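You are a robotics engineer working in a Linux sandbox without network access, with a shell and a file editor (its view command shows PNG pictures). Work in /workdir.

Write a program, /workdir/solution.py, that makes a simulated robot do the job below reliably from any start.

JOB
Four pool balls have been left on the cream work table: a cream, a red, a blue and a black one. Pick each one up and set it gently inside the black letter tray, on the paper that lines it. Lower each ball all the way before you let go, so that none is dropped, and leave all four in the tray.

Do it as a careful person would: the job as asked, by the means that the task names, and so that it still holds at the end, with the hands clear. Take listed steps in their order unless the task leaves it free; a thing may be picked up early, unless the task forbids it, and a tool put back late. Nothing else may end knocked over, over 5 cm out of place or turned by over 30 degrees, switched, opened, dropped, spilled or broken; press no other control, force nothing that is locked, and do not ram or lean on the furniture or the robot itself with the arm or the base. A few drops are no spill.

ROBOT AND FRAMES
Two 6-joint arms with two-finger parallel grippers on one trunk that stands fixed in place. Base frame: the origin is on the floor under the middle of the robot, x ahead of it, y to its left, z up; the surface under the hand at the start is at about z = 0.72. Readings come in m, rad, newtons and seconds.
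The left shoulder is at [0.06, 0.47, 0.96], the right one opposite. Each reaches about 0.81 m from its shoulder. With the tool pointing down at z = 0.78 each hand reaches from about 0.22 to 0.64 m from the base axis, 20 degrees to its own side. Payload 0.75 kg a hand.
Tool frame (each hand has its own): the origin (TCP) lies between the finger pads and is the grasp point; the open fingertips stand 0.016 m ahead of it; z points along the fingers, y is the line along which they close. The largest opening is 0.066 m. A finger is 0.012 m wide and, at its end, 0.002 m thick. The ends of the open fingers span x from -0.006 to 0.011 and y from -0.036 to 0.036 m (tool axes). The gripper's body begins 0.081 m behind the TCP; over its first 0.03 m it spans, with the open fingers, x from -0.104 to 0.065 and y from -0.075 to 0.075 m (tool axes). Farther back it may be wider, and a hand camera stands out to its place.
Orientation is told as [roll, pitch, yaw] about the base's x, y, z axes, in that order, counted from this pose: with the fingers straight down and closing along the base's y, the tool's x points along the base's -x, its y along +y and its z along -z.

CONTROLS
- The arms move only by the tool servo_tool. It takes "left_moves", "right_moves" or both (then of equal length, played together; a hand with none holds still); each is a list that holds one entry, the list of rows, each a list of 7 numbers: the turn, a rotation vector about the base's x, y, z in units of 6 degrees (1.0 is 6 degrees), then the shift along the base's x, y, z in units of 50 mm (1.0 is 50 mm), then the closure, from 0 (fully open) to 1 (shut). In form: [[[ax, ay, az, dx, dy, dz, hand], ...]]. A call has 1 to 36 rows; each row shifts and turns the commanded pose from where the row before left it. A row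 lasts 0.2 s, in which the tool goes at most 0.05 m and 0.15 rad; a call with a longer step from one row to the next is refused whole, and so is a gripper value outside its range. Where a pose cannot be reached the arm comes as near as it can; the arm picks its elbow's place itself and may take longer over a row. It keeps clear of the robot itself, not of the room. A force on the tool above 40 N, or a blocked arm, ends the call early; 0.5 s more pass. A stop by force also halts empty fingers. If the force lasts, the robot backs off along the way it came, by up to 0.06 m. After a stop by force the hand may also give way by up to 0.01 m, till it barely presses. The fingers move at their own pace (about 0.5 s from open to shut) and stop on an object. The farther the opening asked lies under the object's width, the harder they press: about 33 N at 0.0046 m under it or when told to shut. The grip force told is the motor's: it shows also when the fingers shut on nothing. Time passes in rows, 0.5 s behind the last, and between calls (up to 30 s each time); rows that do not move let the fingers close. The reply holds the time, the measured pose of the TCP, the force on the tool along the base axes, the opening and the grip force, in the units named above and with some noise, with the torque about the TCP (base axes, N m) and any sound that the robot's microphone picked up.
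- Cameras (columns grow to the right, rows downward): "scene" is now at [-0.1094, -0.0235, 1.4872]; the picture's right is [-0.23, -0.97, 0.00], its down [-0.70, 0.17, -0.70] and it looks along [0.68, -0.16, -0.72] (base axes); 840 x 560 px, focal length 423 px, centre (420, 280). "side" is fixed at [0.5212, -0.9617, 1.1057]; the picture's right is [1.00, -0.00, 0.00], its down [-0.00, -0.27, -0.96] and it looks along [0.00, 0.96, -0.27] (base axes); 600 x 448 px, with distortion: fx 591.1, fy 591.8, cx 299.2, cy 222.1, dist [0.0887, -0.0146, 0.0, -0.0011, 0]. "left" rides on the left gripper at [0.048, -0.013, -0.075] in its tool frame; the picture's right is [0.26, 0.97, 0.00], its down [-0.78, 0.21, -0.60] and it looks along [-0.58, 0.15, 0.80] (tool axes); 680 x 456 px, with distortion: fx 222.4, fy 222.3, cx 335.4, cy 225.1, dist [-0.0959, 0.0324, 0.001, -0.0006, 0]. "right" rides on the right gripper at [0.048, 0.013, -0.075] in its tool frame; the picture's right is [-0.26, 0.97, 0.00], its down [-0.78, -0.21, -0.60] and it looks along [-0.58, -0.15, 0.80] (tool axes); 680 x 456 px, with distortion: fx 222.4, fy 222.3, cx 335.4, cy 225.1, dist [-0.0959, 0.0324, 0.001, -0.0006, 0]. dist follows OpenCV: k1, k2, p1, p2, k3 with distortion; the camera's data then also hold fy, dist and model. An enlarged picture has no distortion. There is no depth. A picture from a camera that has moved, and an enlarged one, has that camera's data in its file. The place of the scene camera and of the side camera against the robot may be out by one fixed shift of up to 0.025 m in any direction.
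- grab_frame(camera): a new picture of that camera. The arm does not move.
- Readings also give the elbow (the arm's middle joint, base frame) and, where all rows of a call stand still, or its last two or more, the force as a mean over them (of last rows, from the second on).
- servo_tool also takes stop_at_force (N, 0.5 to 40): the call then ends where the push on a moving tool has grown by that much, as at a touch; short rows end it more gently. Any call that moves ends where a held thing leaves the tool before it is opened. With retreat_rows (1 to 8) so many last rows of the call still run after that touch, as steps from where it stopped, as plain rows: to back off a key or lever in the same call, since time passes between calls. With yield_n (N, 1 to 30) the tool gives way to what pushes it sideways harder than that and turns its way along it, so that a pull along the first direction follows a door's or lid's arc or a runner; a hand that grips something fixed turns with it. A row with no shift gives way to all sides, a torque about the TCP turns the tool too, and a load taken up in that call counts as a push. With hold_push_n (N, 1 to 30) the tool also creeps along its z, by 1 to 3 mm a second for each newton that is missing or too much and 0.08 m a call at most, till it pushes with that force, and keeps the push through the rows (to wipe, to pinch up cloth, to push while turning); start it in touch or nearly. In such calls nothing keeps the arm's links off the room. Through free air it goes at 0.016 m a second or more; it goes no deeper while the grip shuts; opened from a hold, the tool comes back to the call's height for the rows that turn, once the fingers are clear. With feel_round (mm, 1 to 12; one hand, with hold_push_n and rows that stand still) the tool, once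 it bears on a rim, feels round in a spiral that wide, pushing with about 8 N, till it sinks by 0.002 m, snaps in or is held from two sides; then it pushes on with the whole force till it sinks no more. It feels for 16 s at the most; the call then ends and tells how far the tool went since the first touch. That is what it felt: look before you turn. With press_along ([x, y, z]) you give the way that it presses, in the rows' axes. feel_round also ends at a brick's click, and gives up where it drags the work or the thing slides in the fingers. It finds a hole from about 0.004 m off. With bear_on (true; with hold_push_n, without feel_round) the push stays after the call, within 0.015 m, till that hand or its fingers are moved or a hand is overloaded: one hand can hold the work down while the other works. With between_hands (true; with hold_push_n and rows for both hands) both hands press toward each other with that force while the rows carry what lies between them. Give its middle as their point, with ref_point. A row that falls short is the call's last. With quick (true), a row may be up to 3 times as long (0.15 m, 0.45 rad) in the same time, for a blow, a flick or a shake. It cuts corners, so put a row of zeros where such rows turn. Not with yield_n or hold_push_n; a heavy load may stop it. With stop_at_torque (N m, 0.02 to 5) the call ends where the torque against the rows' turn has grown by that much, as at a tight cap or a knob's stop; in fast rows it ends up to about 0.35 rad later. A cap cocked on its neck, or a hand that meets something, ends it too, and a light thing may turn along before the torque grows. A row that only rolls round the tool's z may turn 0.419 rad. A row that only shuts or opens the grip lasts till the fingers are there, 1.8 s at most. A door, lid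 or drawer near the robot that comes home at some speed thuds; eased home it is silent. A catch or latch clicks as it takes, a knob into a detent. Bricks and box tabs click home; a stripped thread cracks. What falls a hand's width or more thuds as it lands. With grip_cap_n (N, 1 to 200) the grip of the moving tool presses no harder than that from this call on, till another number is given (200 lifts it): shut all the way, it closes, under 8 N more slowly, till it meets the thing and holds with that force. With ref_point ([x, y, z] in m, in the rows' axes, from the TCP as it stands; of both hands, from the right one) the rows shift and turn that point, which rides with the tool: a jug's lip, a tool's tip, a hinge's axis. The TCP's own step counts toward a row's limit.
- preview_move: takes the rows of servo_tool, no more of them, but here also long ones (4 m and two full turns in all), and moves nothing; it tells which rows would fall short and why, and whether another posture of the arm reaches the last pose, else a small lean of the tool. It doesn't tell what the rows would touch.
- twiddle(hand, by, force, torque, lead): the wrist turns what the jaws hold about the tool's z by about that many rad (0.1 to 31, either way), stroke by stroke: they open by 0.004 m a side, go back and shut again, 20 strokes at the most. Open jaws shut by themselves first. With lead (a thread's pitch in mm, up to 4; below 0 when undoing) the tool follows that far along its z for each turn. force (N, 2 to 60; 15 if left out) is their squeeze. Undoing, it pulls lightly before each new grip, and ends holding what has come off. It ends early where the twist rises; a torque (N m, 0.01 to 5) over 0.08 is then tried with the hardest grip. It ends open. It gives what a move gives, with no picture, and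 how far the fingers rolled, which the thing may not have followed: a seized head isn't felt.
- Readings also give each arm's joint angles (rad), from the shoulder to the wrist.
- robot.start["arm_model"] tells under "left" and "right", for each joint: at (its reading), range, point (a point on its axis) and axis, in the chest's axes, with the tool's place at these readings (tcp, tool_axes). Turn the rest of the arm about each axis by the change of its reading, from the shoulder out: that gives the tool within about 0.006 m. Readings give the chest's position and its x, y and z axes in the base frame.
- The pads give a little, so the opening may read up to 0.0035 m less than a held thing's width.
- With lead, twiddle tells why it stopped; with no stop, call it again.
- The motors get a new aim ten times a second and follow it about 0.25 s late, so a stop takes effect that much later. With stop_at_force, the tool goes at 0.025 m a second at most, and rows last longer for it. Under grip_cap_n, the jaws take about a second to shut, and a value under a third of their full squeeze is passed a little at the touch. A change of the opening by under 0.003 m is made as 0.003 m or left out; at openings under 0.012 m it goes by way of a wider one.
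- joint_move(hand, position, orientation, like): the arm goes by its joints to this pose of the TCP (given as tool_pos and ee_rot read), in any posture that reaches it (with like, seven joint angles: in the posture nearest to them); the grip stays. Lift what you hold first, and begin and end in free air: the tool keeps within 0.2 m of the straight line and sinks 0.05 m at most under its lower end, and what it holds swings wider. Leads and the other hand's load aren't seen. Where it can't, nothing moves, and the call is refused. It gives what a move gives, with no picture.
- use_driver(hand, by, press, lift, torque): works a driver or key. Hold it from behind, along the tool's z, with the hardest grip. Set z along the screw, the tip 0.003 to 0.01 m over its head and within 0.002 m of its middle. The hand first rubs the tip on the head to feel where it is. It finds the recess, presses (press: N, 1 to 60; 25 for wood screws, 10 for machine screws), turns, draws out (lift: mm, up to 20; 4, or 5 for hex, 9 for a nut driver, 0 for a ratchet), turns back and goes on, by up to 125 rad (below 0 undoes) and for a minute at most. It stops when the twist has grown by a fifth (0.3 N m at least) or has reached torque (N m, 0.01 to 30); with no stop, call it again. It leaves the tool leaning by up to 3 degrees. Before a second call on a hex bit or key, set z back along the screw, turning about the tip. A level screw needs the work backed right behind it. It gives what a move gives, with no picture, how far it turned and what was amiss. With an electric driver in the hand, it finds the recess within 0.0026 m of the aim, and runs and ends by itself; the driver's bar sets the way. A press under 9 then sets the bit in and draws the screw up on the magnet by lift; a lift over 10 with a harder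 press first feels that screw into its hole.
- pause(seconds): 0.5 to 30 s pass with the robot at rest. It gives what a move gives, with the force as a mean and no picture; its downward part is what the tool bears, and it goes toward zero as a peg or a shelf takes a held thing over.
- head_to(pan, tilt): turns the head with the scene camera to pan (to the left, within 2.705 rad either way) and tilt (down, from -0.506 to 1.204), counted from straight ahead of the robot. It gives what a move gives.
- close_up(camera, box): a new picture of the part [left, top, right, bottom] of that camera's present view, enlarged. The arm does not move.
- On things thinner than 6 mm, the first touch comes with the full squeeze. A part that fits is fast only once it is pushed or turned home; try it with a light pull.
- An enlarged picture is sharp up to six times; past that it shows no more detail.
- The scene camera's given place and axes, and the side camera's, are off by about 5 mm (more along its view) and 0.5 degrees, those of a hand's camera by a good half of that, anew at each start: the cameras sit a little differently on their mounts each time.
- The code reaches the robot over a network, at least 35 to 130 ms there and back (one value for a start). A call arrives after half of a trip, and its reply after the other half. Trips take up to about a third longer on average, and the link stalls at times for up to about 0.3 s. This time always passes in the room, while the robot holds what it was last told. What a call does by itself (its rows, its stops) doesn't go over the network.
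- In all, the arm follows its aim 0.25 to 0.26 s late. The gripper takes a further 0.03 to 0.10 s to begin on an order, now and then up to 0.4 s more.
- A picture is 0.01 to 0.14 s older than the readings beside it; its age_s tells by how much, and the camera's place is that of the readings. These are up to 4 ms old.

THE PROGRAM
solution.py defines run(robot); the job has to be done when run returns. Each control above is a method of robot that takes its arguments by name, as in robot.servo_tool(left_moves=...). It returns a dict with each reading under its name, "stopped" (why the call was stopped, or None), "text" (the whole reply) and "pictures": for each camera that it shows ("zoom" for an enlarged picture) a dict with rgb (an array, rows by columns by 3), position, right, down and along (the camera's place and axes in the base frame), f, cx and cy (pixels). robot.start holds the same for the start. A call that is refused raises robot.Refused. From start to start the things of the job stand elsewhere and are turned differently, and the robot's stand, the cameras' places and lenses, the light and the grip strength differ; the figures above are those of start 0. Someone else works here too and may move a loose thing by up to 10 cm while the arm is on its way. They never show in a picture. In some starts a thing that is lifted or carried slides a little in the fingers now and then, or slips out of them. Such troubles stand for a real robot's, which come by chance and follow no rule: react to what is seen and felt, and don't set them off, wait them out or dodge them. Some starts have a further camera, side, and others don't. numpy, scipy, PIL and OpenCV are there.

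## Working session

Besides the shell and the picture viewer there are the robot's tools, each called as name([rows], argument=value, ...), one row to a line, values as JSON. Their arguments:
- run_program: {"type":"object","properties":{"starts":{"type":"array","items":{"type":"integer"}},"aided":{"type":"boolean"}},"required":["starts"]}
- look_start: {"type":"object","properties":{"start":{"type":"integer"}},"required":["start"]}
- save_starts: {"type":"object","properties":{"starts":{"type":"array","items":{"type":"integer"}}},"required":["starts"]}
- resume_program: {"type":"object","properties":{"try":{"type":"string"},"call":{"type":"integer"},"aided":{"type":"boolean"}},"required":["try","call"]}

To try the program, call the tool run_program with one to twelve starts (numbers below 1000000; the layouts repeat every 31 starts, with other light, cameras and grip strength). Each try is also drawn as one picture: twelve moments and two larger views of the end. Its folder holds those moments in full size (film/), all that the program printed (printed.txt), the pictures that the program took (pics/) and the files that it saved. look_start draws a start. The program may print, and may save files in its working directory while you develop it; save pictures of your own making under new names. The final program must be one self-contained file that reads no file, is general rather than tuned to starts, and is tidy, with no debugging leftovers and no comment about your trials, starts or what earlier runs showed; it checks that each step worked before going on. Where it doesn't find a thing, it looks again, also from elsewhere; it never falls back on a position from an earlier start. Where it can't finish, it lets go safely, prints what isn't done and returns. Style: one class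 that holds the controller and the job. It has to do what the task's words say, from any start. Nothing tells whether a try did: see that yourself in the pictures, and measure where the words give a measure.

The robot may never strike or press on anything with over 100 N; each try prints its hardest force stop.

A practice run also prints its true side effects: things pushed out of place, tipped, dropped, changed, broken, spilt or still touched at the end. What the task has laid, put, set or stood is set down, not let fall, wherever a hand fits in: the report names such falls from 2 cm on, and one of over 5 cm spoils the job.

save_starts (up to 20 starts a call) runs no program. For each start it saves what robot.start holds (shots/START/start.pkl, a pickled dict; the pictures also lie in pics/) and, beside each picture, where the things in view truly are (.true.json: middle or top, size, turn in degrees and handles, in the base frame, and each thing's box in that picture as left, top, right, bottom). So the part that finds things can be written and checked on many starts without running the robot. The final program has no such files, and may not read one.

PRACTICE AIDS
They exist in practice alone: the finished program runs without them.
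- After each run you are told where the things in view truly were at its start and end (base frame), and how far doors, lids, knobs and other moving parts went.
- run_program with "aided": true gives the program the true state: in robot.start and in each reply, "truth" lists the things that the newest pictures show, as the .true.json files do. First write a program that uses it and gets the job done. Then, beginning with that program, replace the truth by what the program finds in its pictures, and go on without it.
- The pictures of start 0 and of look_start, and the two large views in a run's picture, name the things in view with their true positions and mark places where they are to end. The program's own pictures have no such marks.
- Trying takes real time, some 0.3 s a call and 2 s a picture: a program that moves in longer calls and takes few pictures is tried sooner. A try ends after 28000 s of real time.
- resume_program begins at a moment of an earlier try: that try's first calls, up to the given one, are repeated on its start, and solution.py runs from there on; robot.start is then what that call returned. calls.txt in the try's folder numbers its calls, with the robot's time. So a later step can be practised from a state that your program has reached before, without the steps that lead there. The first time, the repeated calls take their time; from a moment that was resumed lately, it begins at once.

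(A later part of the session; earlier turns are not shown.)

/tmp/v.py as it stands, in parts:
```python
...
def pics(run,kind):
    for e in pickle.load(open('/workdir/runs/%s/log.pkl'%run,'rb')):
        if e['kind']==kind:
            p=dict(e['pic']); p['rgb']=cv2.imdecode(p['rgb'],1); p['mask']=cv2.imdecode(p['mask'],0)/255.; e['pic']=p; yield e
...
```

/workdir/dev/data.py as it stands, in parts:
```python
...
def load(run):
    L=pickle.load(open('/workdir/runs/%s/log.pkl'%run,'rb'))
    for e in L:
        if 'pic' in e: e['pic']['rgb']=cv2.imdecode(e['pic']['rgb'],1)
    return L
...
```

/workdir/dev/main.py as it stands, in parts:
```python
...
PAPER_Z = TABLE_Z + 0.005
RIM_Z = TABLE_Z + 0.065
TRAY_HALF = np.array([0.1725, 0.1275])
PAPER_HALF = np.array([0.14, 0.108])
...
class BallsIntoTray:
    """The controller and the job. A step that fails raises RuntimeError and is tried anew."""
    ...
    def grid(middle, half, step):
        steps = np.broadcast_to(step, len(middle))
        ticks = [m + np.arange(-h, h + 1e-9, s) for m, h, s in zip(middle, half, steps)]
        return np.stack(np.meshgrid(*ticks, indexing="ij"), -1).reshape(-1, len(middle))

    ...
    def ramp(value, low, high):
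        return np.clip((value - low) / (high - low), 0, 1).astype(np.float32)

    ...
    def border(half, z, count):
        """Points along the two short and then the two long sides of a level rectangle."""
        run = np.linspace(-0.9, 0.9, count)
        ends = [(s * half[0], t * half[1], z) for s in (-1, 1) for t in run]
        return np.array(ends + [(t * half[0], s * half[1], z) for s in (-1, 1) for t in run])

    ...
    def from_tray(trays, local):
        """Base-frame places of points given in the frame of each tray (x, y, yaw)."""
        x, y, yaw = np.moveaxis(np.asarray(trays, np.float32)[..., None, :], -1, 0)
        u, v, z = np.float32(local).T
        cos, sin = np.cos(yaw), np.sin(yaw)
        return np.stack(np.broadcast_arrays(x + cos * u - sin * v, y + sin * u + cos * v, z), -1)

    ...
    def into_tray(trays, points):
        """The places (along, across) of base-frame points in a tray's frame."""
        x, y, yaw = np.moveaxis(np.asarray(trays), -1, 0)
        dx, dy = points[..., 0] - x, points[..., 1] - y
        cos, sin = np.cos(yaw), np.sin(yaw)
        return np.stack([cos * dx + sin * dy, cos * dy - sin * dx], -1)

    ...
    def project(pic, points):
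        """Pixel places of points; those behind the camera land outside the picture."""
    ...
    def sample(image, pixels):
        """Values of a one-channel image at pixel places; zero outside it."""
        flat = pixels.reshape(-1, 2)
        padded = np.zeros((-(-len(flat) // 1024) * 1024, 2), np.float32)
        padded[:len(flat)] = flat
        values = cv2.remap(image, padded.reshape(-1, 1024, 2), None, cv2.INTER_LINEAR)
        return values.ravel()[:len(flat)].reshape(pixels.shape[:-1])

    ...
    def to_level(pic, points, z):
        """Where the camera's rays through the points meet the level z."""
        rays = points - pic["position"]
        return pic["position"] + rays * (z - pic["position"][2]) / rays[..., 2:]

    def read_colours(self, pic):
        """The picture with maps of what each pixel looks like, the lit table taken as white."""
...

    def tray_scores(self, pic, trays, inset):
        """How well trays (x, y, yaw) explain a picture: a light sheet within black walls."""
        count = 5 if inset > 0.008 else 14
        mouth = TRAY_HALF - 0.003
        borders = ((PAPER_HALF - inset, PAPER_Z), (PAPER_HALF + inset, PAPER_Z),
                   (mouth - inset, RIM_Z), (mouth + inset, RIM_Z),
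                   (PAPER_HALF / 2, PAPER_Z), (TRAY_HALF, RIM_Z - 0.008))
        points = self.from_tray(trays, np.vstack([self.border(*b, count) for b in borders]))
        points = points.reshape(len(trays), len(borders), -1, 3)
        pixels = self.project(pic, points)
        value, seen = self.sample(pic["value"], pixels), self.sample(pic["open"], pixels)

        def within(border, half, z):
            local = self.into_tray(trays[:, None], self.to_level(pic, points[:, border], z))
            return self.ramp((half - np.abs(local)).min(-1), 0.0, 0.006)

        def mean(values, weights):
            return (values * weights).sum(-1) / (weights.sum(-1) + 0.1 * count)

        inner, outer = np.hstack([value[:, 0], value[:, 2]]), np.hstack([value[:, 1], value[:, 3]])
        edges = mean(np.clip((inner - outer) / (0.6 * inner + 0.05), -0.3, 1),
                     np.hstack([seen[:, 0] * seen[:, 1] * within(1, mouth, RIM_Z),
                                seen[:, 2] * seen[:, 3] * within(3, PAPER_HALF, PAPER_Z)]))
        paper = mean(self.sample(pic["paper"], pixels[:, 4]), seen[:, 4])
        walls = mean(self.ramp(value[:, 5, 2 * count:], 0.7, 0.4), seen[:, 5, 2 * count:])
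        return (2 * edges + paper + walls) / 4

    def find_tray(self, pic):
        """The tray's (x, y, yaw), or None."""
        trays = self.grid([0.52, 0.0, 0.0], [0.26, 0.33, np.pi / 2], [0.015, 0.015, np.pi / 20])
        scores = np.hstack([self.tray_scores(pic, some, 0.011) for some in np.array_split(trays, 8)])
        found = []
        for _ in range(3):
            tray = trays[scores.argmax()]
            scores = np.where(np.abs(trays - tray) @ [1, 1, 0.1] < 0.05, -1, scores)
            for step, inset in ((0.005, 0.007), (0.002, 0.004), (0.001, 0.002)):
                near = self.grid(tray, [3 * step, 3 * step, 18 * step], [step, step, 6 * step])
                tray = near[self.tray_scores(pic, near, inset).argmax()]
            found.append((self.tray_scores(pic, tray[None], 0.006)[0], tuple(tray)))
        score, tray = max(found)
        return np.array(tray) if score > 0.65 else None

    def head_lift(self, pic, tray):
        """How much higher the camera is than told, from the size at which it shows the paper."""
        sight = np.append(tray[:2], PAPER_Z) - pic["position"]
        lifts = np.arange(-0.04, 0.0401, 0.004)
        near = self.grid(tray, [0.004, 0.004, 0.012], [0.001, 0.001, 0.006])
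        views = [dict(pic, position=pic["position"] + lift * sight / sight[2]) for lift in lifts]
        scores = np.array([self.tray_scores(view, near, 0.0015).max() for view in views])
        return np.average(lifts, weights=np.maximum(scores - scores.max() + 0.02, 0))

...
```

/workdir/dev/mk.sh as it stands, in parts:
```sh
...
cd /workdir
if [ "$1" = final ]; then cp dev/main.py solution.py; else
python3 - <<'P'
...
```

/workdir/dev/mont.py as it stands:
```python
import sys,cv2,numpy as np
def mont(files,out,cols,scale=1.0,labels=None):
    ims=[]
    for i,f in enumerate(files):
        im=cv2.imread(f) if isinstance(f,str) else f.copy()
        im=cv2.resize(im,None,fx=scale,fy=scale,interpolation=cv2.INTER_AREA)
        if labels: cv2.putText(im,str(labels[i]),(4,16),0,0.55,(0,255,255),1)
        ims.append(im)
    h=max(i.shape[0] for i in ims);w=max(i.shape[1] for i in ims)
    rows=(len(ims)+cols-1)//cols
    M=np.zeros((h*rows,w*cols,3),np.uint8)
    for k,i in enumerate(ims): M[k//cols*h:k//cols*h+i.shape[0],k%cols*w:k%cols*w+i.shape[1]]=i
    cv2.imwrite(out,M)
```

View /tmp/m.png

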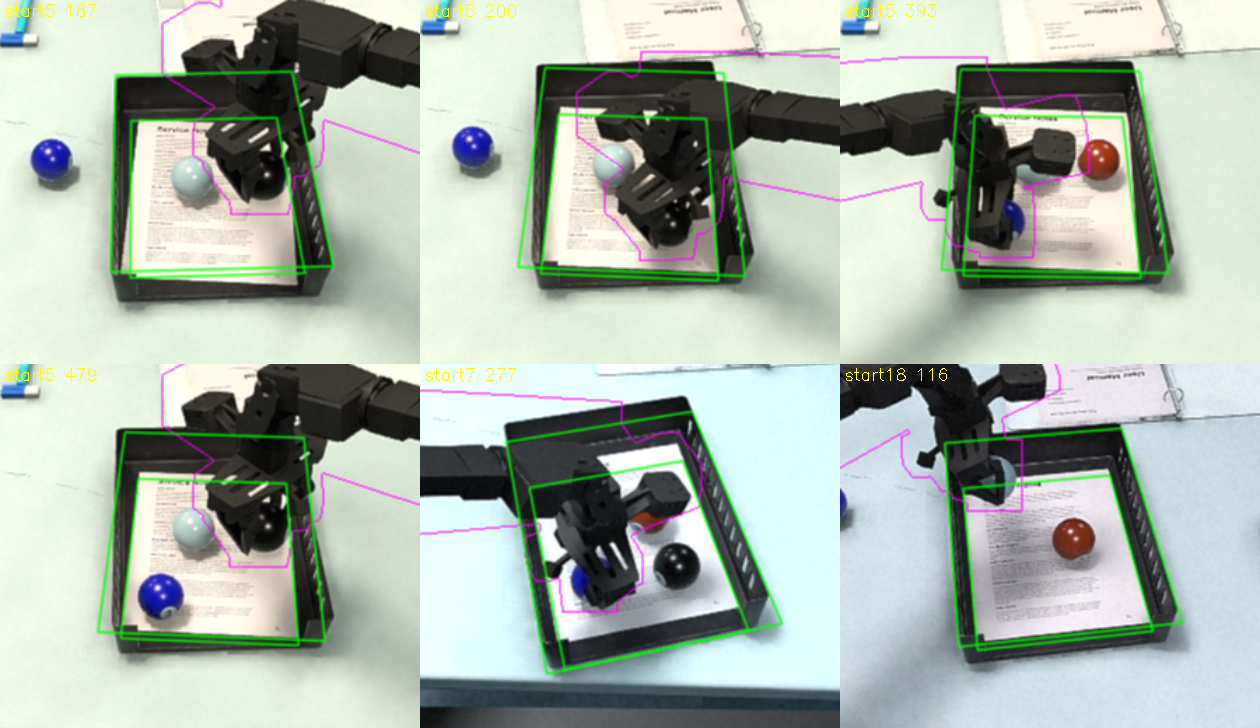

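```bash
cd /workdir; cat > /tmp/g.py <<'E'
import pickle,numpy as np,sys
for a in sys.argv[1:]:
    run,t0,t1=a.split(':'); print(a)
    for t,h,F,q,pose,cmd,w,f1,f2 in pickle.load(open('/workdir/runs/%s/flog.pkl'%run,'rb')):
        if float(t0)<=t<=float(t1):
            sh=np.array([.06,.47 if h=='left' else -.47]); r=pose[0][:2]-sh; d=np.linalg.norm(r); r/=d; lag=cmd[0]-pose[0]
            print('%.0f %-10s d %.1f z %.1f lag r %.1f z %.1f  Fr %.1f Fz %.1f |%.0f| q2 %.3f q4 %.3f q6 %.3f'%(t,f2 if f1=='nudge' else f1,d*1000,pose[0][2]*1000,lag[:2]@r*1000,lag[2]*1000,F[:2]@r,F[2],np.linalg.norm(F),q[1],q[3],q[5]))
E
python3 /tmp/g.py 006_start3:72:96 006_start3:180:200
```

```text
006_start3:72:96
73 set_grip   d 724.9 z 751.1 lag r 8.2 z -33.2  Fr 15.7 Fz -1.9 |16| q2 1.218 q4 0.778 q6 0.298
74 set_grip   d 724.9 z 751.0 lag r 8.2 z -33.1  Fr 15.3 Fz -2.3 |15| q2 1.218 q4 0.780 q6 0.295
75 creep      d 723.8 z 748.6 lag r 9.3 z -26.7  Fr 24.7 Fz 4.2 |25| q2 1.208 q4 0.836 q6 0.211
76 creep      d 720.1 z 747.8 lag r 14.0 z -19.5  Fr -21.9 Fz 7.5 |23| q2 1.206 q4 0.808 q6 0.297
77 creep      d 722.2 z 750.3 lag r 16.7 z -14.8  Fr -16.0 Fz 6.6 |17| q2 1.211 q4 0.791 q6 0.305
78 creep      d 724.7 z 754.1 lag r 17.0 z -13.9  Fr -18.0 Fz 6.3 |19| q2 1.211 q4 0.780 q6 0.307
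79 creep      d 725.2 z 754.6 lag r 16.7 z -10.4  Fr 12.7 Fz 0.2 |13| q2 1.211 q4 0.780 q6 0.302
80 creep      d 722.4 z 749.9 lag r 19.1 z -1.7  Fr 15.8 Fz -3.0 |16| q2 1.211 q4 0.792 q6 0.300
80 creep      d 722.5 z 750.0 lag r 21.5 z 3.3  Fr -9.9 Fz -1.1 |10| q2 1.211 q4 0.792 q6 0.300
81 creep      d 724.8 z 753.7 lag r 21.7 z 4.6  Fr 3.6 Fz -3.2 |5| q2 1.211 q4 0.785 q6 0.297
82 creep      d 725.0 z 754.0 lag r 21.6 z 8.3  Fr 4.0 Fz -5.7 |7| q2 1.211 q4 0.785 q6 0.297
83 creep      d 724.8 z 753.9 lag r 21.7 z 12.4  Fr 28.0 Fz -10.8 |30| q2 1.211 q4 0.785 q6 0.298
83 creep      d 723.9 z 754.1 lag r 22.7 z 16.2  Fr 28.5 Fz -12.1 |31| q2 1.208 q4 0.785 q6 0.309
84 creep      d 723.8 z 755.3 lag r 23.8 z 19.0  Fr 14.4 Fz -10.8 |18| q2 1.204 q4 0.785 q6 0.312
85 creep      d 724.9 z 759.2 lag r 23.8 z 19.1  Fr 20.7 Fz -10.0 |23| q2 1.201 q4 0.785 q6 0.314
86 creep      d 725.8 z 765.2 lag r 22.9 z 17.1  Fr 34.4 Fz -11.8 |36| q2 1.189 q4 0.792 q6 0.309
87 creep      d 726.2 z 770.4 lag r 21.6 z 15.9  Fr 28.4 Fz -11.8 |31| q2 1.178 q4 0.801 q6 0.309
88 creep      d 725.7 z 774.6 lag r 20.8 z 15.7  Fr 29.6 Fz -12.1 |32| q2 1.168 q4 0.803 q6 0.323
90 travel     d 710.2 z 856.0 lag r 15.4 z 14.0  Fr 27.7 Fz -7.4 |29| q2 0.942 q4 0.969 q6 0.384
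95 travel     d 282.0 z 1016.4 lag r 6.5 z -16.4  Fr -0.5 Fz -8.0 |8| q2 -0.269 q4 2.005 q6 1.365
006_start3:180:200
180 close_in   d 668.2 z 742.5 lag r 6.6 z -5.0  Fr -28.2 Fz 6.2 |29| q2 1.075 q4 0.990 q6 0.483
181 close_in   d 669.2 z 742.4 lag r 7.4 z -3.6  Fr -25.8 Fz 6.6 |27| q2 1.079 q4 0.983 q6 0.485
183 set_grip   d 669.6 z 742.4 lag r 7.1 z -3.6  Fr -25.1 Fz 6.7 |26| q2 1.080 q4 0.981 q6 0.485
184 creep      d 669.7 z 742.3 lag r 7.0 z 0.5  Fr -18.2 Fz 2.2 |18| q2 1.080 q4 0.981 q6 0.485
185 creep      d 669.4 z 742.2 lag r 7.1 z 4.7  Fr -9.6 Fz 0.1 |10| q2 1.080 q4 0.979 q6 0.489
185 creep      d 668.9 z 742.3 lag r 7.9 z 8.8  Fr 4.0 Fz -3.6 |5| q2 1.080 q4 0.979 q6 0.490
186 creep      d 667.3 z 742.2 lag r 10.2 z 13.0  Fr -6.8 Fz -2.9 |7| q2 1.079 q4 0.977 q6 0.504
187 creep      d 667.6 z 742.7 lag r 12.2 z 16.7  Fr 13.2 Fz -5.2 |14| q2 1.079 q4 0.977 q6 0.503
188 creep      d 668.7 z 743.1 lag r 13.0 z 20.3  Fr 9.0 Fz -5.4 |10| q2 1.079 q4 0.977 q6 0.497
189 creep      d 669.2 z 744.0 lag r 13.4 z 23.4  Fr 25.8 Fz -10.1 |28| q2 1.077 q4 0.979 q6 0.494
190 creep      d 668.9 z 743.6 lag r 14.1 z 27.8  Fr 7.6 Fz -11.7 |14| q2 1.077 q4 0.979 q6 0.494
190 creep      d 669.2 z 746.4 lag r 14.5 z 29.0  Fr 18.7 Fz -12.0 |22| q2 1.073 q4 0.979 q6 0.499
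191 creep      d 669.9 z 749.9 lag r 14.2 z 29.5  Fr 13.8 Fz -12.7 |19| q2 1.066 q4 0.979 q6 0.503
192 creep      d 670.7 z 755.9 lag r 13.1 z 27.5  Fr 32.9 Fz -11.5 |35| q2 1.056 q4 0.984 q6 0.501
193 creep      d 671.1 z 759.7 lag r 11.6 z 27.7  Fr 24.1 Fz -12.8 |27| q2 1.047 q4 0.986 q6 0.508
194 creep      d 670.6 z 765.2 lag r 10.6 z 26.2  Fr 28.9 Fz -12.6 |32| q2 1.033 q4 0.995 q6 0.511
195 creep      d 669.4 z 769.5 lag r 10.8 z 25.9  Fr 27.8 Fz -11.5 |30| q2 1.023 q4 0.997 q6 0.527
195 creep      d 666.8 z 768.8 lag r 13.6 z 30.6  Fr 7.4 Fz -10.7 |13| q2 1.021 q4 0.997 q6 0.545
196 creep      d 667.5 z 770.0 lag r 15.7 z 33.4  Fr 3.5 Fz -9.3 |10| q2 1.021 q4 0.995 q6 0.543
197 creep      d 669.8 z 774.0 lag r 15.5 z 33.4  Fr 2.7 Fz -9.9 |10| q2 1.018 q4 0.990 q6 0.543
199 travel     d 663.5 z 838.7 lag r 6.2 z 16.3  Fr 28.9 Fz -9.2 |30| q2 0.869 q4 1.066 q6 0.588
```

```bash
cd /workdir; python3 /tmp/g.py 006_start3:40:73; grep -h "down" runs/006_start*/notes.txt | grep -v FAILED | awk '{n=NF; s=$1" "$3" "$4" .. "; for(i=n-9;i<n-2;i++) s=s" "$i; print s, n-5}' | head -60
```

```text
006_start3:40:73
42 travel     d 712.1 z 850.3 lag r 5.1 z 4.7  Fr -18.9 Fz 2.9 |19| q2 0.997 q4 0.841 q6 0.539
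45 travel     d 720.4 z 783.5 lag r 6.3 z 5.2  Fr -26.5 Fz 5.3 |27| q2 1.157 q4 0.750 q6 0.468
46 touch_down d 727.4 z 772.8 lag r 5.7 z 5.1  Fr -15.1 Fz 4.9 |16| q2 1.213 q4 0.681 q6 0.464
47 touch_down d 726.9 z 769.2 lag r 6.2 z 6.7  Fr -27.3 Fz 6.8 |28| q2 1.218 q4 0.681 q6 0.461
48 touch_down d 726.5 z 767.2 lag r 6.7 z 6.7  Fr -29.0 Fz 7.4 |30| q2 1.222 q4 0.681 q6 0.459
49 touch_down d 727.0 z 766.9 lag r 6.2 z 5.0  Fr -22.2 Fz 6.3 |23| q2 1.223 q4 0.679 q6 0.454
50 touch_down d 726.4 z 763.3 lag r 6.7 z 6.6  Fr -26.0 Fz 5.7 |27| q2 1.230 q4 0.677 q6 0.454
50 touch_down d 726.6 z 762.4 lag r 6.5 z 5.5  Fr -21.1 Fz 6.4 |22| q2 1.232 q4 0.677 q6 0.450
51 touch_down d 727.7 z 763.0 lag r 5.5 z 2.9  Fr -0.3 Fz 3.5 |4| q2 1.232 q4 0.677 q6 0.443
52 touch_down d 727.7 z 762.1 lag r 5.5 z 1.8  Fr 6.9 Fz 2.9 |7| q2 1.234 q4 0.681 q6 0.436
53 touch_down d 727.5 z 761.7 lag r 5.6 z 0.2  Fr 5.8 Fz 2.9 |6| q2 1.234 q4 0.681 q6 0.436
54 touch_down d 726.7 z 759.5 lag r 6.5 z 0.4  Fr 8.4 Fz 1.7 |9| q2 1.234 q4 0.688 q6 0.429
54 touch_down d 726.3 z 758.5 lag r 6.8 z -0.6  Fr 8.0 Fz 1.0 |8| q2 1.234 q4 0.691 q6 0.424
55 touch_down d 725.1 z 755.5 lag r 8.0 z 0.4  Fr 7.3 Fz 2.4 |8| q2 1.234 q4 0.700 q6 0.417
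56 touch_down d 724.9 z 754.4 lag r 8.2 z -0.5  Fr 7.0 Fz 1.7 |7| q2 1.234 q4 0.705 q6 0.412
57 touch_down d 724.8 z 754.0 lag r 8.4 z -2.1  Fr 6.9 Fz 1.5 |7| q2 1.234 q4 0.705 q6 0.412
58 touch_down d 724.3 z 753.5 lag r 8.8 z -3.6  Fr 6.0 Fz 2.1 |6| q2 1.236 q4 0.707 q6 0.408
58 touch_down d 723.6 z 750.7 lag r 9.5 z -2.8  Fr 9.4 Fz 2.6 |10| q2 1.236 q4 0.716 q6 0.400
59 touch_down d 724.6 z 750.7 lag r 8.5 z -4.8  Fr 23.9 Fz 1.4 |24| q2 1.236 q4 0.723 q6 0.380
60 touch_down d 724.8 z 750.8 lag r 8.3 z -6.9  Fr 25.2 Fz 0.6 |25| q2 1.236 q4 0.724 q6 0.374
61 touch_down d 725.0 z 750.8 lag r 8.2 z -8.9  Fr 23.5 Fz 0.7 |24| q2 1.234 q4 0.728 q6 0.370
62 touch_down d 725.1 z 750.8 lag r 8.0 z -10.9  Fr 22.9 Fz 3.0 |23| q2 1.234 q4 0.728 q6 0.367
62 touch_down d 725.1 z 750.9 lag r 8.0 z -13.0  Fr 23.0 Fz 2.3 |23| q2 1.232 q4 0.735 q6 0.360
63 touch_down d 725.1 z 750.9 lag r 8.0 z -15.0  Fr 22.3 Fz 2.9 |23| q2 1.232 q4 0.735 q6 0.358
64 touch_down d 725.0 z 750.8 lag r 8.1 z -16.9  Fr 26.7 Fz 2.5 |27| q2 1.230 q4 0.740 q6 0.353
65 touch_down d 725.0 z 750.9 lag r 8.1 z -19.0  Fr 25.3 Fz 3.2 |25| q2 1.229 q4 0.745 q6 0.344
66 touch_down d 725.0 z 750.9 lag r 8.2 z -21.0  Fr 25.8 Fz 3.9 |26| q2 1.227 q4 0.750 q6 0.337
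66 touch_down d 725.0 z 750.9 lag r 8.2 z -23.0  Fr 25.0 Fz 3.7 |25| q2 1.227 q4 0.750 q6 0.337
67 touch_down d 725.0 z 750.8 lag r 8.1 z -24.9  Fr 26.6 Fz 4.0 |27| q2 1.227 q4 0.754 q6 0.332
68 touch_down d 724.9 z 750.8 lag r 8.2 z -26.9  Fr 27.5 Fz 3.3 |28| q2 1.225 q4 0.759 q6 0.326
69 touch_down d 724.9 z 750.8 lag r 8.2 z -28.9  Fr 26.1 Fz 4.1 |26| q2 1.225 q4 0.759 q6 0.325
70 touch_down d 724.8 z 750.8 lag r 8.3 z -30.9  Fr 27.7 Fz 4.2 |28| q2 1.223 q4 0.764 q6 0.318
70 touch_down d 724.7 z 750.8 lag r 8.4 z -32.9  Fr 26.2 Fz 5.4 |27| q2 1.220 q4 0.775 q6 0.305
73 set_grip   d 724.9 z 751.1 lag r 8.2 z -33.2  Fr 15.7 Fz -1.9 |16| q2 1.218 q4 0.778 q6 0.298
54 36.9/3.4 18.6/3.7 ..  7.6/3.6 7.5/3.6 3.3/3.8 1.8/3.7 0.8/4.7 0.7/6.2 0.7/7.6 14
123 29.5/3.4 15.5/4.9 ..  -1.9/5.8 -2.3/4.6 -5.9/6.1 -6.4/7.1 -6.5/7.9 -6.4/6.8 -6.5/9.5 17
195 43.2/3.6 20.5/2.7 ..  7.3/3.5 5.7/3.4 3.4/3.5 1.2/3.0 -0.4/2.6 -1.2/4.7 -1.2/7.3 15
268 44.3/3.7 16.6/3.7 ..  0.6/5.2 0.5/3.1 -2.7/4.3 -3.1/4.6 -3.1/6.2 -3.0/6.4 -3.2/7.7 16
51 42.8/3.0 22.8/3.9 ..  7.7/3.9 5.5/2.8 4.6/3.1 1.7/3.3 1.5/4.1 0.8/6.3 0.7/7.9 15
114 37.5/4.0 22.4/3.4 ..  2.0/3.7 0.6/4.2 -1.7/4.8 -1.7/5.3 -1.7/6.0 -1.7/6.7 -1.8/10.2 16
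178 47.2/3.7 18.1/2.4 ..  6.2/3.9 3.8/2.6 2.3/3.7 1.4/3.1 0.2/3.6 -0.5/5.3 -0.4/7.9 14
248 53.1/4.1 18.2/3.8 ..  6.3/3.2 3.1/3.2 1.0/3.3 -1.2/4.0 -3.0/3.9 -3.4/6.3 -3.5/8.4 14
52 26.2/3.6 9.5/4.4 ..  2.3/4.0 -0.2/5.0 -2.9/5.1 -2.5/3.4 -2.5/5.9 -2.6/6.5 -2.7/9.3 12
114 50.9/4.3 21.3/3.5 ..  5.3/4.7 2.2/4.3 0.6/3.2 -0.0/3.7 -2.5/5.7 -2.5/6.3 -2.6/8.3 17
175 39.2/4.0 12.8/3.7 ..  4.9/2.8 2.1/3.9 -3.3/4.4 -3.8/5.8 -3.7/5.9 -4.0/6.5 -3.9/10.1 15
241 53.3/4.2 15.7/4.2 ..  1.6/3.4 1.3/2.8 0.1/3.1 -2.5/3.9 -5.0/4.1 -5.1/7.8 -5.0/9.4 16
56 39.7/3.0 20.4/3.4 ..  4.7/3.3 -0.2/3.9 -3.3/4.2 -3.4/2.9 -5.3/5.2 -5.4/6.7 -5.4/6.8 17
121 40.0/3.3 19.1/2.0 ..  2.7/4.0 1.1/3.9 -1.3/4.4 -4.0/3.3 -4.3/4.6 -4.4/7.8 -4.5/6.9 17
190 46.9/3.4 24.6/3.6 ..  9.1/3.9 7.7/3.5 5.4/3.9 4.2/2.9 2.0/3.5 0.7/5.7 0.9/7.5 15
260 56.0/3.7 19.5/3.6 ..  5.7/4.5 4.7/3.6 4.0/4.7 0.8/3.3 -1.2/4.5 -2.3/6.4 -2.4/7.9 15
59 39.3/3.6 18.8/4.6 ..  3.8/4.3 2.7/5.3 2.1/4.4 0.5/4.8 0.4/4.8 0.2/6.6 0.1/10.2 15
132 40.7/3.7 20.2/3.5 ..  9.2/4.4 6.0/4.3 6.3/4.3 3.7/4.1 3.2/5.2 3.2/7.2 2.7/7.8 13
206 40.3/4.1 14.5/2.8 ..  1.6/2.9 -0.5/3.1 -1.6/3.4 -3.1/4.4 -5.0/4.1 -5.2/5.8 -5.2/8.2 16
282 46.3/4.4 16.4/3.4 ..  3.3/4.3 3.2/3.8 1.9/3.5 0.2/3.4 -4.0/3.7 -4.3/4.5 -4.5/7.7 15
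51 39.3/3.0 20.8/4.0 ..  3.8/3.2 1.5/3.1 0.3/4.2 -2.8/4.4 -2.7/3.7 -2.7/6.1 -2.7/6.8 16
115 39.7/3.7 19.0/4.7 ..  -0.3/5.1 -1.3/4.4 -2.0/6.1 -2.0/6.4 -2.2/7.6 -2.3/7.2 -2.3/8.5 18
176 47.6/4.2 24.3/2.6 ..  8.5/4.0 7.3/2.8 4.8/3.7 4.1/3.7 3.1/5.1 3.0/6.9 3.0/7.2 17
237 39.8/3.2 18.9/3.3 ..  5.9/3.2 4.8/3.2 3.6/3.4 1.0/3.8 -0.4/2.9 -0.7/6.8 -0.8/7.5 15
70 30.8/5.3 20.1/4.9 ..  -1.8/3.9 -1.8/3.7 -1.9/4.0 -1.9/3.3 -1.9/4.1 -1.9/4.2 -1.9/5.4 32
145 32.1/3.0 19.6/3.4 ..  -0.4/4.7 -3.2/5.0 -5.5/4.1 -7.4/4.7 -8.3/5.5 -8.4/7.6 -8.2/8.0 18
221 49.6/3.4 15.9/2.3 ..  1.7/4.0 -1.1/4.5 -2.3/4.2 -3.9/4.3 -4.4/4.8 -4.6/7.1 -4.4/7.4 15
296 56.7/4.0 21.0/2.0 ..  6.9/3.9 2.1/3.8 -0.2/5.0 -0.4/3.5 -0.2/6.3 -0.5/6.8 -0.5/8.5 16
59 36.3/2.9 18.8/3.9 ..  4.3/4.5 3.1/3.7 0.0/5.4 -1.6/4.8 -2.5/5.0 -2.5/7.8 -2.6/8.2 16
132 45.2/4.4 22.3/3.9 ..  7.2/3.5 4.6/4.0 2.8/3.5 0.4/3.5 -1.8/3.3 -2.5/4.9 -2.7/7.4 15
205 35.7/3.8 23.7/4.1 ..  4.2/5.1 2.3/4.6 0.9/5.2 0.6/6.5 0.5/7.1 0.3/8.3 0.3/8.7 18
278 51.0/3.9 18.5/2.6 ..  8.1/3.6 6.0/3.5 3.9/3.1 2.5/4.5 0.0/4.0 -0.9/4.7 -1.1/8.9 15
58 38.1/3.7 15.1/3.5 ..  -0.9/6.4 -1.2/6.0 -1.2/6.9 -1.4/8.0 -1.3/6.2 -1.5/9.2 -1.5/9.2 16
128 37.1/4.3 24.0/3.6 ..  1.5/4.1 0.1/3.6 -2.1/3.3 -3.6/3.5 -6.0/5.3 -6.2/6.7 -6.0/8.4 18
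200 46.6/4.3 18.5/2.7 ..  5.9/3.6 4.5/4.3 2.5/4.0 2.0/4.5 -2.4/3.4 -3.0/6.1 -3.0/6.3 14
230 45.0/3.6 22.0/4.0 ..  6.8/3.9 4.7/4.2 1.2/4.2 -1.4/3.6 -2.3/3.2 -2.9/7.7 -2.9/8.2 15
261 44.6/4.3 17.9/3.5 ..  3.4/3.6 1.3/4.2 -1.4/3.8 -1.9/4.2 -3.2/5.8 -3.2/8.1 -3.2/10.8 16
291 44.6/4.4 18.4/3.4 ..  3.4/3.7 1.6/4.3 -0.7/4.1 -2.3/4.0 -3.0/4.9 -3.1/6.6 -3.0/7.1 15
325 39.7/4.0 12.6/3.6 ..  0.0/4.6 -0.2/3.5 -2.7/3.8 -4.3/4.6 -7.2/6.2 -7.3/9.2 -7.5/10.5 14
393 45.8/3.4 18.7/3.8 ..  7.3/3.7 3.3/3.3 2.8/3.5 0.2/4.6 -1.1/7.3 -1.2/7.8 -1.3/7.7 17
425 46.1/4.6 21.1/4.1 ..  3.4/4.4 2.3/4.2 -0.3/3.1 -0.6/3.8 -1.6/5.7 -1.6/6.7 -1.8/10.3 16
495 42.5/3.2 14.2/3.8 ..  2.1/3.9 1.1/4.1 -3.2/2.8 -3.7/3.2 -5.5/6.0 -5.6/7.1 -5.6/8.1 15
56 41.0/3.4 22.1/3.5 ..  2.7/2.9 0.0/3.6 -2.2/4.7 -3.1/4.4 -4.8/4.0 -5.1/6.1 -4.9/9.0 17
125 39.0/4.3 17.6/4.3 ..  3.9/4.1 1.4/3.6 -0.8/3.4 -2.8/3.9 -4.6/3.6 -5.1/7.4 -5.3/8.6 15
192 42.5/4.3 20.4/3.1 ..  5.0/3.6 2.2/5.1 0.3/3.2 -0.9/5.0 -1.0/3.9 -1.1/7.1 -1.0/7.9 15
262 47.0/3.4 22.9/4.4 ..  4.8/4.1 2.8/4.1 -1.2/3.7 -2.1/3.1 -2.8/5.5 -2.8/7.7 -2.9/9.7 17
60 40.7/3.7 20.8/2.6 ..  4.0/2.8 0.8/3.0 -0.1/2.5 -3.9/3.8 -5.6/3.1 -5.8/6.6 -5.8/8.5 16
130 40.1/3.1 18.1/2.4 ..  3.4/4.2 1.5/3.8 -0.0/3.0 -1.3/4.4 -2.6/4.7 -2.9/7.0 -3.0/8.6 16
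205 43.0/3.7 18.2/2.7 ..  7.7/4.0 5.2/3.9 2.8/3.4 0.4/4.1 -0.8/4.1 -1.8/6.0 -1.9/7.9 15
277 45.2/4.5 18.9/2.5 ..  4.7/4.1 2.3/3.8 1.4/3.1 -0.7/4.1 -2.5/4.9 -2.3/6.2 -2.7/8.6 16
310 43.6/3.9 18.5/3.1 ..  4.0/4.2 2.2/4.9 -0.8/3.3 -2.3/3.7 -2.7/5.5 -2.7/7.8 -2.7/9.3 16
58 36.7/4.2 16.2/4.6 ..  -4.5/4.9 -7.7/6.1 -8.0/5.8 -7.9/5.8 -7.9/7.3 -8.0/8.3 -8.1/9.8 19
131 45.1/4.0 18.5/3.1 ..  1.2/4.4 -0.8/4.4 -3.3/4.2 -5.2/2.9 -6.6/4.8 -6.6/6.6 -6.5/7.4 17
197 38.7/3.7 20.7/3.4 ..  0.8/4.9 -0.1/4.9 -3.4/4.6 -4.7/6.2 -4.6/5.6 -4.8/8.2 -4.8/7.2 17
261 42.1/3.3 16.9/2.9 ..  1.4/3.7 1.2/3.3 -0.9/3.6 -2.3/3.8 -3.7/6.8 -3.7/6.8 -3.8/9.2 16
```

```bash
cd /workdir; cat > /tmp/h.py <<'E'
import pickle,numpy as np,sys,glob
for d in sorted(glob.glob('/workdir/runs/%s_start*'%sys.argv[1])):
    L=pickle.load(open(d+'/flog.pkl','rb')); s=d.split('start')[1]
    for hand in('left','right'):
        R=[]
        for t,h,F,q,pose,cmd,w,f1,f2 in L:
            if h!=hand or q[3]>1.3: continue
            sh=np.array([.06,.47 if h=='left' else -.47]); r=pose[0][:2]-sh; r/=np.linalg.norm(r)
            R.append((F[:2]@r*0.303*np.sin(q[3]/2),F[2],np.linalg.norm(F)))
        R=np.array(R); s+='  %s n%3d radial Nm %.1f..%.1f Fz %.0f..%.0f max %.0f'%(hand,len(R),*np.percentile(R[:,0],[1,99]),*np.percentile(R[:,1],[1,99]),R[:,2].max())
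    print(s)
E
python3 /tmp/h.py 006; grep -h "grip" runs/006_start*/notes.txt | awk '{printf "%s/%s ",$3,$4}'
```

```text
0  left n100 radial Nm -3.4..4.1 Fz -10..8 max 36  right n 85 radial Nm -3.4..3.8 Fz -10..7 max 26
14  left n 82 radial Nm -4.0..3.9 Fz -11..8 max 31  right n 86 radial Nm -4.0..4.4 Fz -13..8 max 34
15  left n 83 radial Nm -4.2..4.6 Fz -14..10 max 35  right n 63 radial Nm -4.1..4.1 Fz -10..9 max 34
17  left n 55 radial Nm -2.8..3.5 Fz -15..8 max 28  right n 86 radial Nm -4.0..4.2 Fz -11..7 max 33
18  left n 86 radial Nm -4.1..4.5 Fz -11..8 max 35  right n 66 radial Nm -3.8..4.1 Fz -10..9 max 30
2  left n 64 radial Nm -3.7..4.0 Fz -9..8 max 28  right n 86 radial Nm -3.9..4.0 Fz -11..7 max 27
3  left n128 radial Nm -3.6..4.1 Fz -14..8 max 36  right n119 radial Nm -4.1..4.4 Fz -13..8 max 35
4  left n 87 radial Nm -3.5..3.9 Fz -13..9 max 33  right n 38 radial Nm -3.9..3.8 Fz -10..8 max 27
5  left n129 radial Nm -3.3..3.8 Fz -11..9 max 34  right n230 radial Nm -3.8..4.1 Fz -11..9 max 32
6  left n 89 radial Nm -3.9..4.1 Fz -11..8 max 30  right n 35 radial Nm -3.3..3.9 Fz -9..8 max 26
7  left n125 radial Nm -3.6..4.0 Fz -11..9 max 28  right n 64 radial Nm -4.3..4.1 Fz -10..8 max 30
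8  left n 74 radial Nm -3.8..4.0 Fz -9..9 max 28  right n 87 radial Nm -4.1..4.2 Fz -10..8 max 28
52.9/33.3 52.5/32.8 53.1/32.6 52.9/32.8 54.0/21.3 55.5/22.2 55.8/22.0 52.5/22.4 54.0/32.9 54.0/33.2 56.0/33.2 55.5/32.0 55.4/33.0 53.6/32.6 55.6/33.2 54.3/32.7 52.8/32.6 54.2/33.3 52.5/32.7 53.1/32.8 53.2/32.5 56.0/32.1 56.0/32.4 53.4/31.8 53.0/32.9 53.3/32.5 53.6/32.9 53.9/33.3 51.2/33.1 51.2/32.6 54.4/32.6 54.4/32.9 52.5/33.0 52.5/32.7 52.5/33.6 52.5/32.5 53.2/32.8 52.9/32.7 53.1/33.0 55.4/33.3 55.5/32.9 52.4/33.1 55.3/32.7 55.4/32.9 52.6/33.5 54.2/21.7 53.6/22.1 54.6/22.0 53.6/21.9 
```

```bash
cd /workdir; python3 - <<'E'
s=open('dev/main.py').read()
i=s.index('    def tray_scores('); j=s.index('    def head_lift(')
s=s[:i]+'''    def tray_scores(self, pic, trays, inset):
        """How well trays (x, y, yaw) explain a picture: a light sheet within three black walls."""
        count = 5 if inset > 0.008 else 14
        mouth = TRAY_HALF - 0.003
        borders = ((PAPER_HALF - inset, PAPER_Z), (PAPER_HALF + inset, PAPER_Z),
                   (mouth - inset, RIM_Z), (mouth + inset, RIM_Z),
                   (PAPER_HALF / 2, PAPER_Z), (TRAY_HALF, RIM_Z - 0.008))
        points = self.from_tray(trays, np.vstack([self.border(*b, count) for b in borders]))
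        points = points.reshape(len(trays), len(borders), -1, 3)
        pixels = self.project(pic, points)
        value, seen = self.sample(pic["value"], pixels), self.sample(pic["open"], pixels)
        seen[:, 3, :count] = 0  # the tray's -x end has a low lip instead of a wall

        def behind(border, z):
            return self.into_tray(trays[:, None], self.to_level(pic, points[:, border], z))

        in_sight = mouth - np.abs(np.maximum(behind(1, RIM_Z), [0, -1]))
        before_paper = PAPER_HALF - np.abs(behind(3, PAPER_Z))

        def mean(values, weights):
            return (values * weights).sum(-1) / (weights.sum(-1) + 0.1 * count)

        inner, outer = np.hstack([value[:, 0], value[:, 2]]), np.hstack([value[:, 1], value[:, 3]])
        weights = np.hstack([seen[:, 0] * seen[:, 1] * self.ramp(in_sight.min(-1), 0, 0.006),
                             seen[:, 2] * seen[:, 3] * self.ramp(before_paper.min(-1), 0, 0.006)])
        edges = mean(np.clip((inner - outer) / (0.6 * inner + 0.05), -0.3, 1), weights)
        paper = mean(self.sample(pic["paper"], pixels[:, 4]), seen[:, 4])
        walls = mean(self.ramp(value[:, 5, count:], 0.7, 0.4), seen[:, 5, count:])
        return (2 * edges + paper + walls) / 4

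    def find_tray(self, pic):
        """The tray's (x, y, yaw), or None. It stays where it was unless a place fits far better."""
        trays = self.grid([0.52, 0.0, 0.0], [0.26, 0.33, np.pi], [0.015, 0.015, np.pi / 20])
        scores = np.hstack([self.tray_scores(pic, some, 0.011) for some in np.array_split(trays, 16)])
        found = []
        if self.tray is not None:
            found.append((self.tray_scores(pic, self.tray[None], 0.006)[0] + 0.08, tuple(self.tray)))
        for _ in range(4):
            tray = trays[scores.argmax()]
            scores = np.where(np.abs(trays - tray) @ [1, 1, 0.1] < 0.05, -1, scores)
            for step, inset in ((0.005, 0.007), (0.002, 0.004), (0.001, 0.002)):
                near = self.grid(tray, [3 * step, 3 * step, 18 * step], [step, step, 6 * step])
                tray = near[self.tray_scores(pic, near, inset).argmax()]
            found.append((self.tray_scores(pic, tray[None], 0.006)[0], tuple(tray)))
        score, tray = max(found)
        return np.array(tray) if score > 0.65 else None

'''+s[j:]
open('dev/main.py','w').write(s)
E
cat > dev/traytest.py <<'E'
import sys,pickle,numpy as np,glob,time
sys.path.insert(0,'/workdir/dev'); sys.path.insert(0,'/tmp')
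import main as M
from v import pics
from multiprocessing import Pool
class R: pass
def one(run):
    r=R(); r.start=pickle.load(open('/workdir/shots/0/start.pkl','rb')); j=M.BallsIntoTray(r)
    E=list(pics(run,'survey')); out=[]; ref=None
    for e in E:
        p=j.read_colours(e['pic']); p['open']=np.float32(p['mask']); p['position']=E[0]['pic']['position']
        if np.abs(np.subtract(p['along'],E[0]['pic']['along'])).max()>0.01: continue
        j.tray=None; t=j.find_tray(p)
        if ref is None: ref=t; out.append('[%.0f %.0f %.0f] %.2f'%(*(t*[1000,1000,57.3]),j.tray_scores(p,t[None],.006)[0])); continue
        old=j.tray_scores(p,ref[None],.006)[0]
        if t is None: out.append('NONE(%.2f)'%old); continue
        new=j.tray_scores(p,t[None],.006)[0]; d=np.linalg.norm((t-ref)[:2])*1000; a=abs(((t-ref)[2]+np.pi)%(2*np.pi)-np.pi)*57.3
        out.append('%.0f'%d+('' if d<6 and a<3 else '(%.0f° %.2f>%.2f)'%(a,new,old)))
        last=old
    return run+' '+' '.join(out)+' last %.2f'%last
if __name__=='__main__':
    with Pool(8) as P:
        for l in P.map(one,sorted(d.split('/')[-1] for a in sys.argv[1:] for d in glob.glob('/workdir/runs/%s_start*'%a))): print(l)
E
cp /tmp/v.py dev/v.py; nproc; time OMP_NUM_THREADS=1 python3 dev/traytest.py 006
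```

```text
2
006_start0 [558 -75 -156] 0.93 0 0 1 0 1 1 1 1 2 2 2 2 5 6(2° 0.84>0.84) 2 2 2 6(180° 0.82>0.81) 4 2 last 0.80
006_start14 [489 -18 170] 0.96 0 1 1 1 0 0 0 1 1 0 0 1 1 1 0 0 1 4(180° 0.87>0.86) 5(180° 0.75>0.77) 1 last 0.85
006_start15 [528 -47 177] 0.95 0 0 0 3 2 2 2 11(180° 0.92>0.96) 3 1 1 2 1 1 1 1 2 2 1 1 last 0.85
006_start17 [408 84 171] 0.95 0 0 0 1 0 0 0 0 0 0 0 0 1(180° 0.90>0.90) 1 0 0 0 0 0 0 last 0.83
006_start18 [542 -14 7] 0.96 0 0 0 0 0 0 0 0 0 0 0 0 0 0 0 0 0 0 0 1 0 0 last 0.84
006_start2 [508 -25 72] 0.97 0 0 0 1 1 1 1 1 2 1 1 0 1 2 1 1 1 1 1 0 last 0.90
006_start3 [602 -64 165] 0.94 1 1 0 0 2 2 2 2 2 2 2 2 2 3 2 2 2 2 2 2 last 0.77
006_start4 [541 -81 -169] 0.92 0 0 1 0 2(3° 0.82>0.82) 2(3° 0.82>0.83) 2(3° 0.82>0.82) 1(3° 0.85>0.79) 2(4° 0.84>0.83) 0(4° 0.82>0.79) 0(4° 0.83>0.79) 0(4° 0.83>0.80) 0(3° 0.78>0.75) 1(3° 0.71>0.67) 0(3° 0.83>0.79) 0(3° 0.83>0.79) 0(3° 0.83>0.80) 0(3° 0.75>0.73) 1 0(4° 0.78>0.77) last 0.77
006_start5 [542 -54 2] 0.96 0 0 1 1 3(5° 0.88>0.84) 3(5° 0.88>0.84) 3(5° 0.88>0.84) 4(5° 0.90>0.85) 4(4° 0.87>0.83) 3(5° 0.85>0.81) 3(5° 0.85>0.81) 3(5° 0.85>0.81) 4(4° 0.88>0.82) 5(4° 0.87>0.78) 4(4° 0.88>0.82) 4(4° 0.88>0.81) 5(4° 0.87>0.78) 4(4° 0.88>0.82) 4(5° 0.88>0.81) 4(4° 0.88>0.78) 4(5° 0.88>0.82) 4(5° 0.88>0.82) 5(4° 0.87>0.78) 3(5° 0.85>0.81) 3(5° 0.86>0.82) 3(5° 0.86>0.82) 4(3° 0.79>0.76) 4(5° 0.80>0.77) 4(5° 0.77>0.73) 4(5° 0.77>0.73) 4(4° 0.85>0.78) 5(5° 0.83>0.77) 5(5° 0.83>0.77) 5(5° 0.83>0.77) 6(4° 0.84>0.78) 6(4° 0.84>0.79) 6(4° 0.83>0.77) 7(5° 0.77>0.74) 5(5° 0.81>0.74) last 0.74
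006_start6 [464 -44 178] 0.95 0 0 1 1 0 0 0 4(180° 0.95>0.93) 1 0 0 0 1 1 0 0 0 2 27(0° 0.79>0.81) 0 last 0.84
006_start7 [474 17 13] 0.95 0 0 1 1 0 0 0 1 1 0 0 0 1 1 0 0 0 2 2 2 2 2 0 last 0.82
006_start8 [531 -1 91] 0.96 0 0 0 0 0 0 0 0 0 0 0 0 0 0 0 0 0 0 1 0 last 0.85
real	1m15.649s
user	2m20.766s
sys	0m3.660s
```

```bash
cd /workdir; sed -i 's/print(.%.0f %-10s d %.1f z/print(np.round(pose[0][:2]*1000,1),"w %.1f"%(w*1000),"%.0f %-10s d %.1f z/; s/q6 %.3f.%(t/q6 %.3f"%(t/' /tmp/g.py; python3 /tmp/g.py 006_start5:42:75 | cut -c1-130; python3 dev/v.py 006_start5:9,36,42,58,82 006_start4:9,59,82
```

```text
006_start5:42:75
[537.8 -17.1] w 52.5 43 travel     d 682.3 z 850.7 lag r 6.4 z 4.3  Fr -28.4 Fz -0.4 |28| q2 0.986 q4 0.768 q6 0.840
[538.  -21.2] w 52.5 46 travel     d 685.4 z 788.1 lag r 4.7 z -1.7  Fr 4.4 Fz 3.7 |6| q2 1.087 q4 0.784 q6 0.714
[537.9 -22.9] w 52.5 47 touch_down d 686.5 z 765.1 lag r 8.2 z 3.6  Fr -20.9 Fz 3.5 |21| q2 1.143 q4 0.749 q6 0.700
[537.7 -23.3] w 52.5 48 touch_down d 686.7 z 763.3 lag r 8.1 z 3.4  Fr -26.7 Fz 5.3 |27| q2 1.147 q4 0.749 q6 0.698
[538.7 -24.3] w 52.5 49 touch_down d 688.1 z 763.9 lag r 6.7 z 0.8  Fr -7.4 Fz 4.5 |9| q2 1.148 q4 0.747 q6 0.689
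[538.7 -24.2] w 52.5 49 touch_down d 688.0 z 761.7 lag r 6.7 z 1.0  Fr -5.8 Fz 3.6 |7| q2 1.152 q4 0.747 q6 0.684
[538.  -23.4] w 52.5 50 touch_down d 687.0 z 757.7 lag r 7.8 z 3.0  Fr -24.8 Fz 4.8 |25| q2 1.157 q4 0.747 q6 0.684
[538.  -23.4] w 52.5 51 touch_down d 687.0 z 755.4 lag r 7.8 z 3.3  Fr -25.9 Fz 6.4 |27| q2 1.162 q4 0.744 q6 0.684
[537.6 -23.4] w 52.5 52 touch_down d 686.7 z 753.1 lag r 8.1 z 3.6  Fr -25.1 Fz 4.7 |26| q2 1.168 q4 0.744 q6 0.681
[537.7 -23.4] w 52.5 52 touch_down d 686.8 z 751.2 lag r 8.0 z 3.5  Fr -23.5 Fz 5.3 |24| q2 1.171 q4 0.742 q6 0.677
[537.5 -23.1] w 52.5 53 touch_down d 686.4 z 749.1 lag r 8.4 z 3.6  Fr -23.2 Fz 6.4 |24| q2 1.175 q4 0.742 q6 0.675
[537.8 -23.5] w 52.5 54 touch_down d 686.9 z 748.8 lag r 7.9 z 1.9  Fr -22.4 Fz 6.0 |23| q2 1.176 q4 0.742 q6 0.670
[538.6 -24.2] w 52.5 55 touch_down d 688.0 z 748.8 lag r 6.8 z -0.1  Fr -24.8 Fz 6.9 |26| q2 1.176 q4 0.740 q6 0.667
[539.  -24.6] w 52.5 56 touch_down d 688.5 z 748.6 lag r 6.2 z -1.9  Fr -24.9 Fz 8.0 |26| q2 1.180 q4 0.737 q6 0.663
[539.5 -25.1] w 52.5 56 touch_down d 689.2 z 748.7 lag r 5.5 z -4.0  Fr -10.0 Fz 6.2 |12| q2 1.180 q4 0.737 q6 0.660
[540.1 -26.1] w 52.5 57 touch_down d 690.4 z 748.5 lag r 4.4 z -5.8  Fr -24.3 Fz 9.2 |26| q2 1.183 q4 0.731 q6 0.658
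[540.5 -26.6] w 52.5 58 touch_down d 691.0 z 748.5 lag r 3.8 z -7.8  Fr -21.2 Fz 9.2 |23| q2 1.185 q4 0.730 q6 0.654
[540.2 -26.9] w 60.5 59 set_grip   d 691.0 z 746.5 lag r 3.8 z -5.8  Fr -18.4 Fz 7.6 |20| q2 1.190 q4 0.726 q6 0.654
[540.9 -26.5] w 65.8 61 set_grip   d 691.2 z 746.8 lag r 3.6 z -6.1  Fr -25.7 Fz 6.3 |26| q2 1.190 q4 0.724 q6 0.654
[540.9 -26.6] w 65.8 62 creep      d 691.3 z 746.7 lag r 3.5 z -2.0  Fr -2.8 Fz 2.5 |4| q2 1.190 q4 0.724 q6 0.654
[540.7 -26.4] w 65.8 62 creep      d 691.0 z 746.6 lag r 3.7 z 2.2  Fr 8.9 Fz 0.7 |9| q2 1.190 q4 0.724 q6 0.656
[539.7 -25.2] w 66.1 63 creep      d 689.4 z 746.6 lag r 5.5 z 6.4  Fr 28.4 Fz -2.3 |29| q2 1.185 q4 0.737 q6 0.654
[538.3 -24.7] w 65.8 64 creep      d 688.1 z 747.1 lag r 8.6 z 10.1  Fr 1.8 Fz -0.6 |2| q2 1.183 q4 0.733 q6 0.665
[540. -27.] w 66.1 65 creep      d 690.9 z 750.9 lag r 8.8 z 10.3  Fr -20.0 Fz 1.3 |20| q2 1.182 q4 0.726 q6 0.667
[541.6 -25.8] w 66.1 65 creep      d 691.2 z 752.0 lag r 8.9 z 13.2  Fr -10.6 Fz -1.2 |11| q2 1.182 q4 0.723 q6 0.668
[539.5 -26. ] w 66.1 66 creep      d 689.9 z 749.9 lag r 10.2 z 19.3  Fr 25.7 Fz -4.7 |26| q2 1.183 q4 0.726 q6 0.668
[541.1 -24.7] w 66.1 67 creep      d 690.1 z 750.1 lag r 11.3 z 23.1  Fr 3.8 Fz -5.1 |6| q2 1.182 q4 0.728 q6 0.668
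[541.1 -27.1] w 66.1 68 creep      d 691.8 z 751.9 lag r 10.8 z 25.3  Fr 29.8 Fz -7.4 |31| q2 1.182 q4 0.726 q6 0.661
[539.9 -26.1] w 66.1 68 creep      d 690.2 z 752.6 lag r 11.8 z 28.6  Fr 25.7 Fz -9.9 |28| q2 1.176 q4 0.730 q6 0.667
[540.5 -25.6] w 66.1 69 creep      d 690.3 z 754.1 lag r 12.7 z 31.1  Fr 14.9 Fz -9.4 |18| q2 1.173 q4 0.731 q6 0.668
[542.1 -25.9] w 66.1 70 creep      d 691.6 z 759.6 lag r 12.3 z 29.6  Fr 23.9 Fz -9.2 |26| q2 1.164 q4 0.733 q6 0.670
[540.1 -27.6] w 66.1 71 creep      d 691.4 z 764.7 lag r 12.0 z 28.5  Fr 32.1 Fz -9.3 |33| q2 1.152 q4 0.744 q6 0.672
[540.5 -25.2] w 66.1 72 creep      d 690.0 z 765.6 lag r 13.3 z 31.6  Fr 8.9 Fz -9.4 |13| q2 1.148 q4 0.744 q6 0.684
[541.5 -26.5] w 66.1 72 creep      d 691.6 z 770.9 lag r 12.8 z 30.3  Fr -2.4 Fz -7.7 |8| q2 1.147 q4 0.728 q6 0.700
[540.8 -27.3] w 66.1 73 creep      d 691.7 z 776.2 lag r 12.3 z 29.0  Fr 33.4 Fz -7.8 |34| q2 1.129 q4 0.749 q6 0.686
[535.1 -21.6] w 66.1 75 travel     d 683.7 z 846.7 lag r 8.1 z 23.3  Fr 18.2 Fz -5.7 |19| q2 0.967 q4 0.834 q6 0.754
(560, 840, 3)
```

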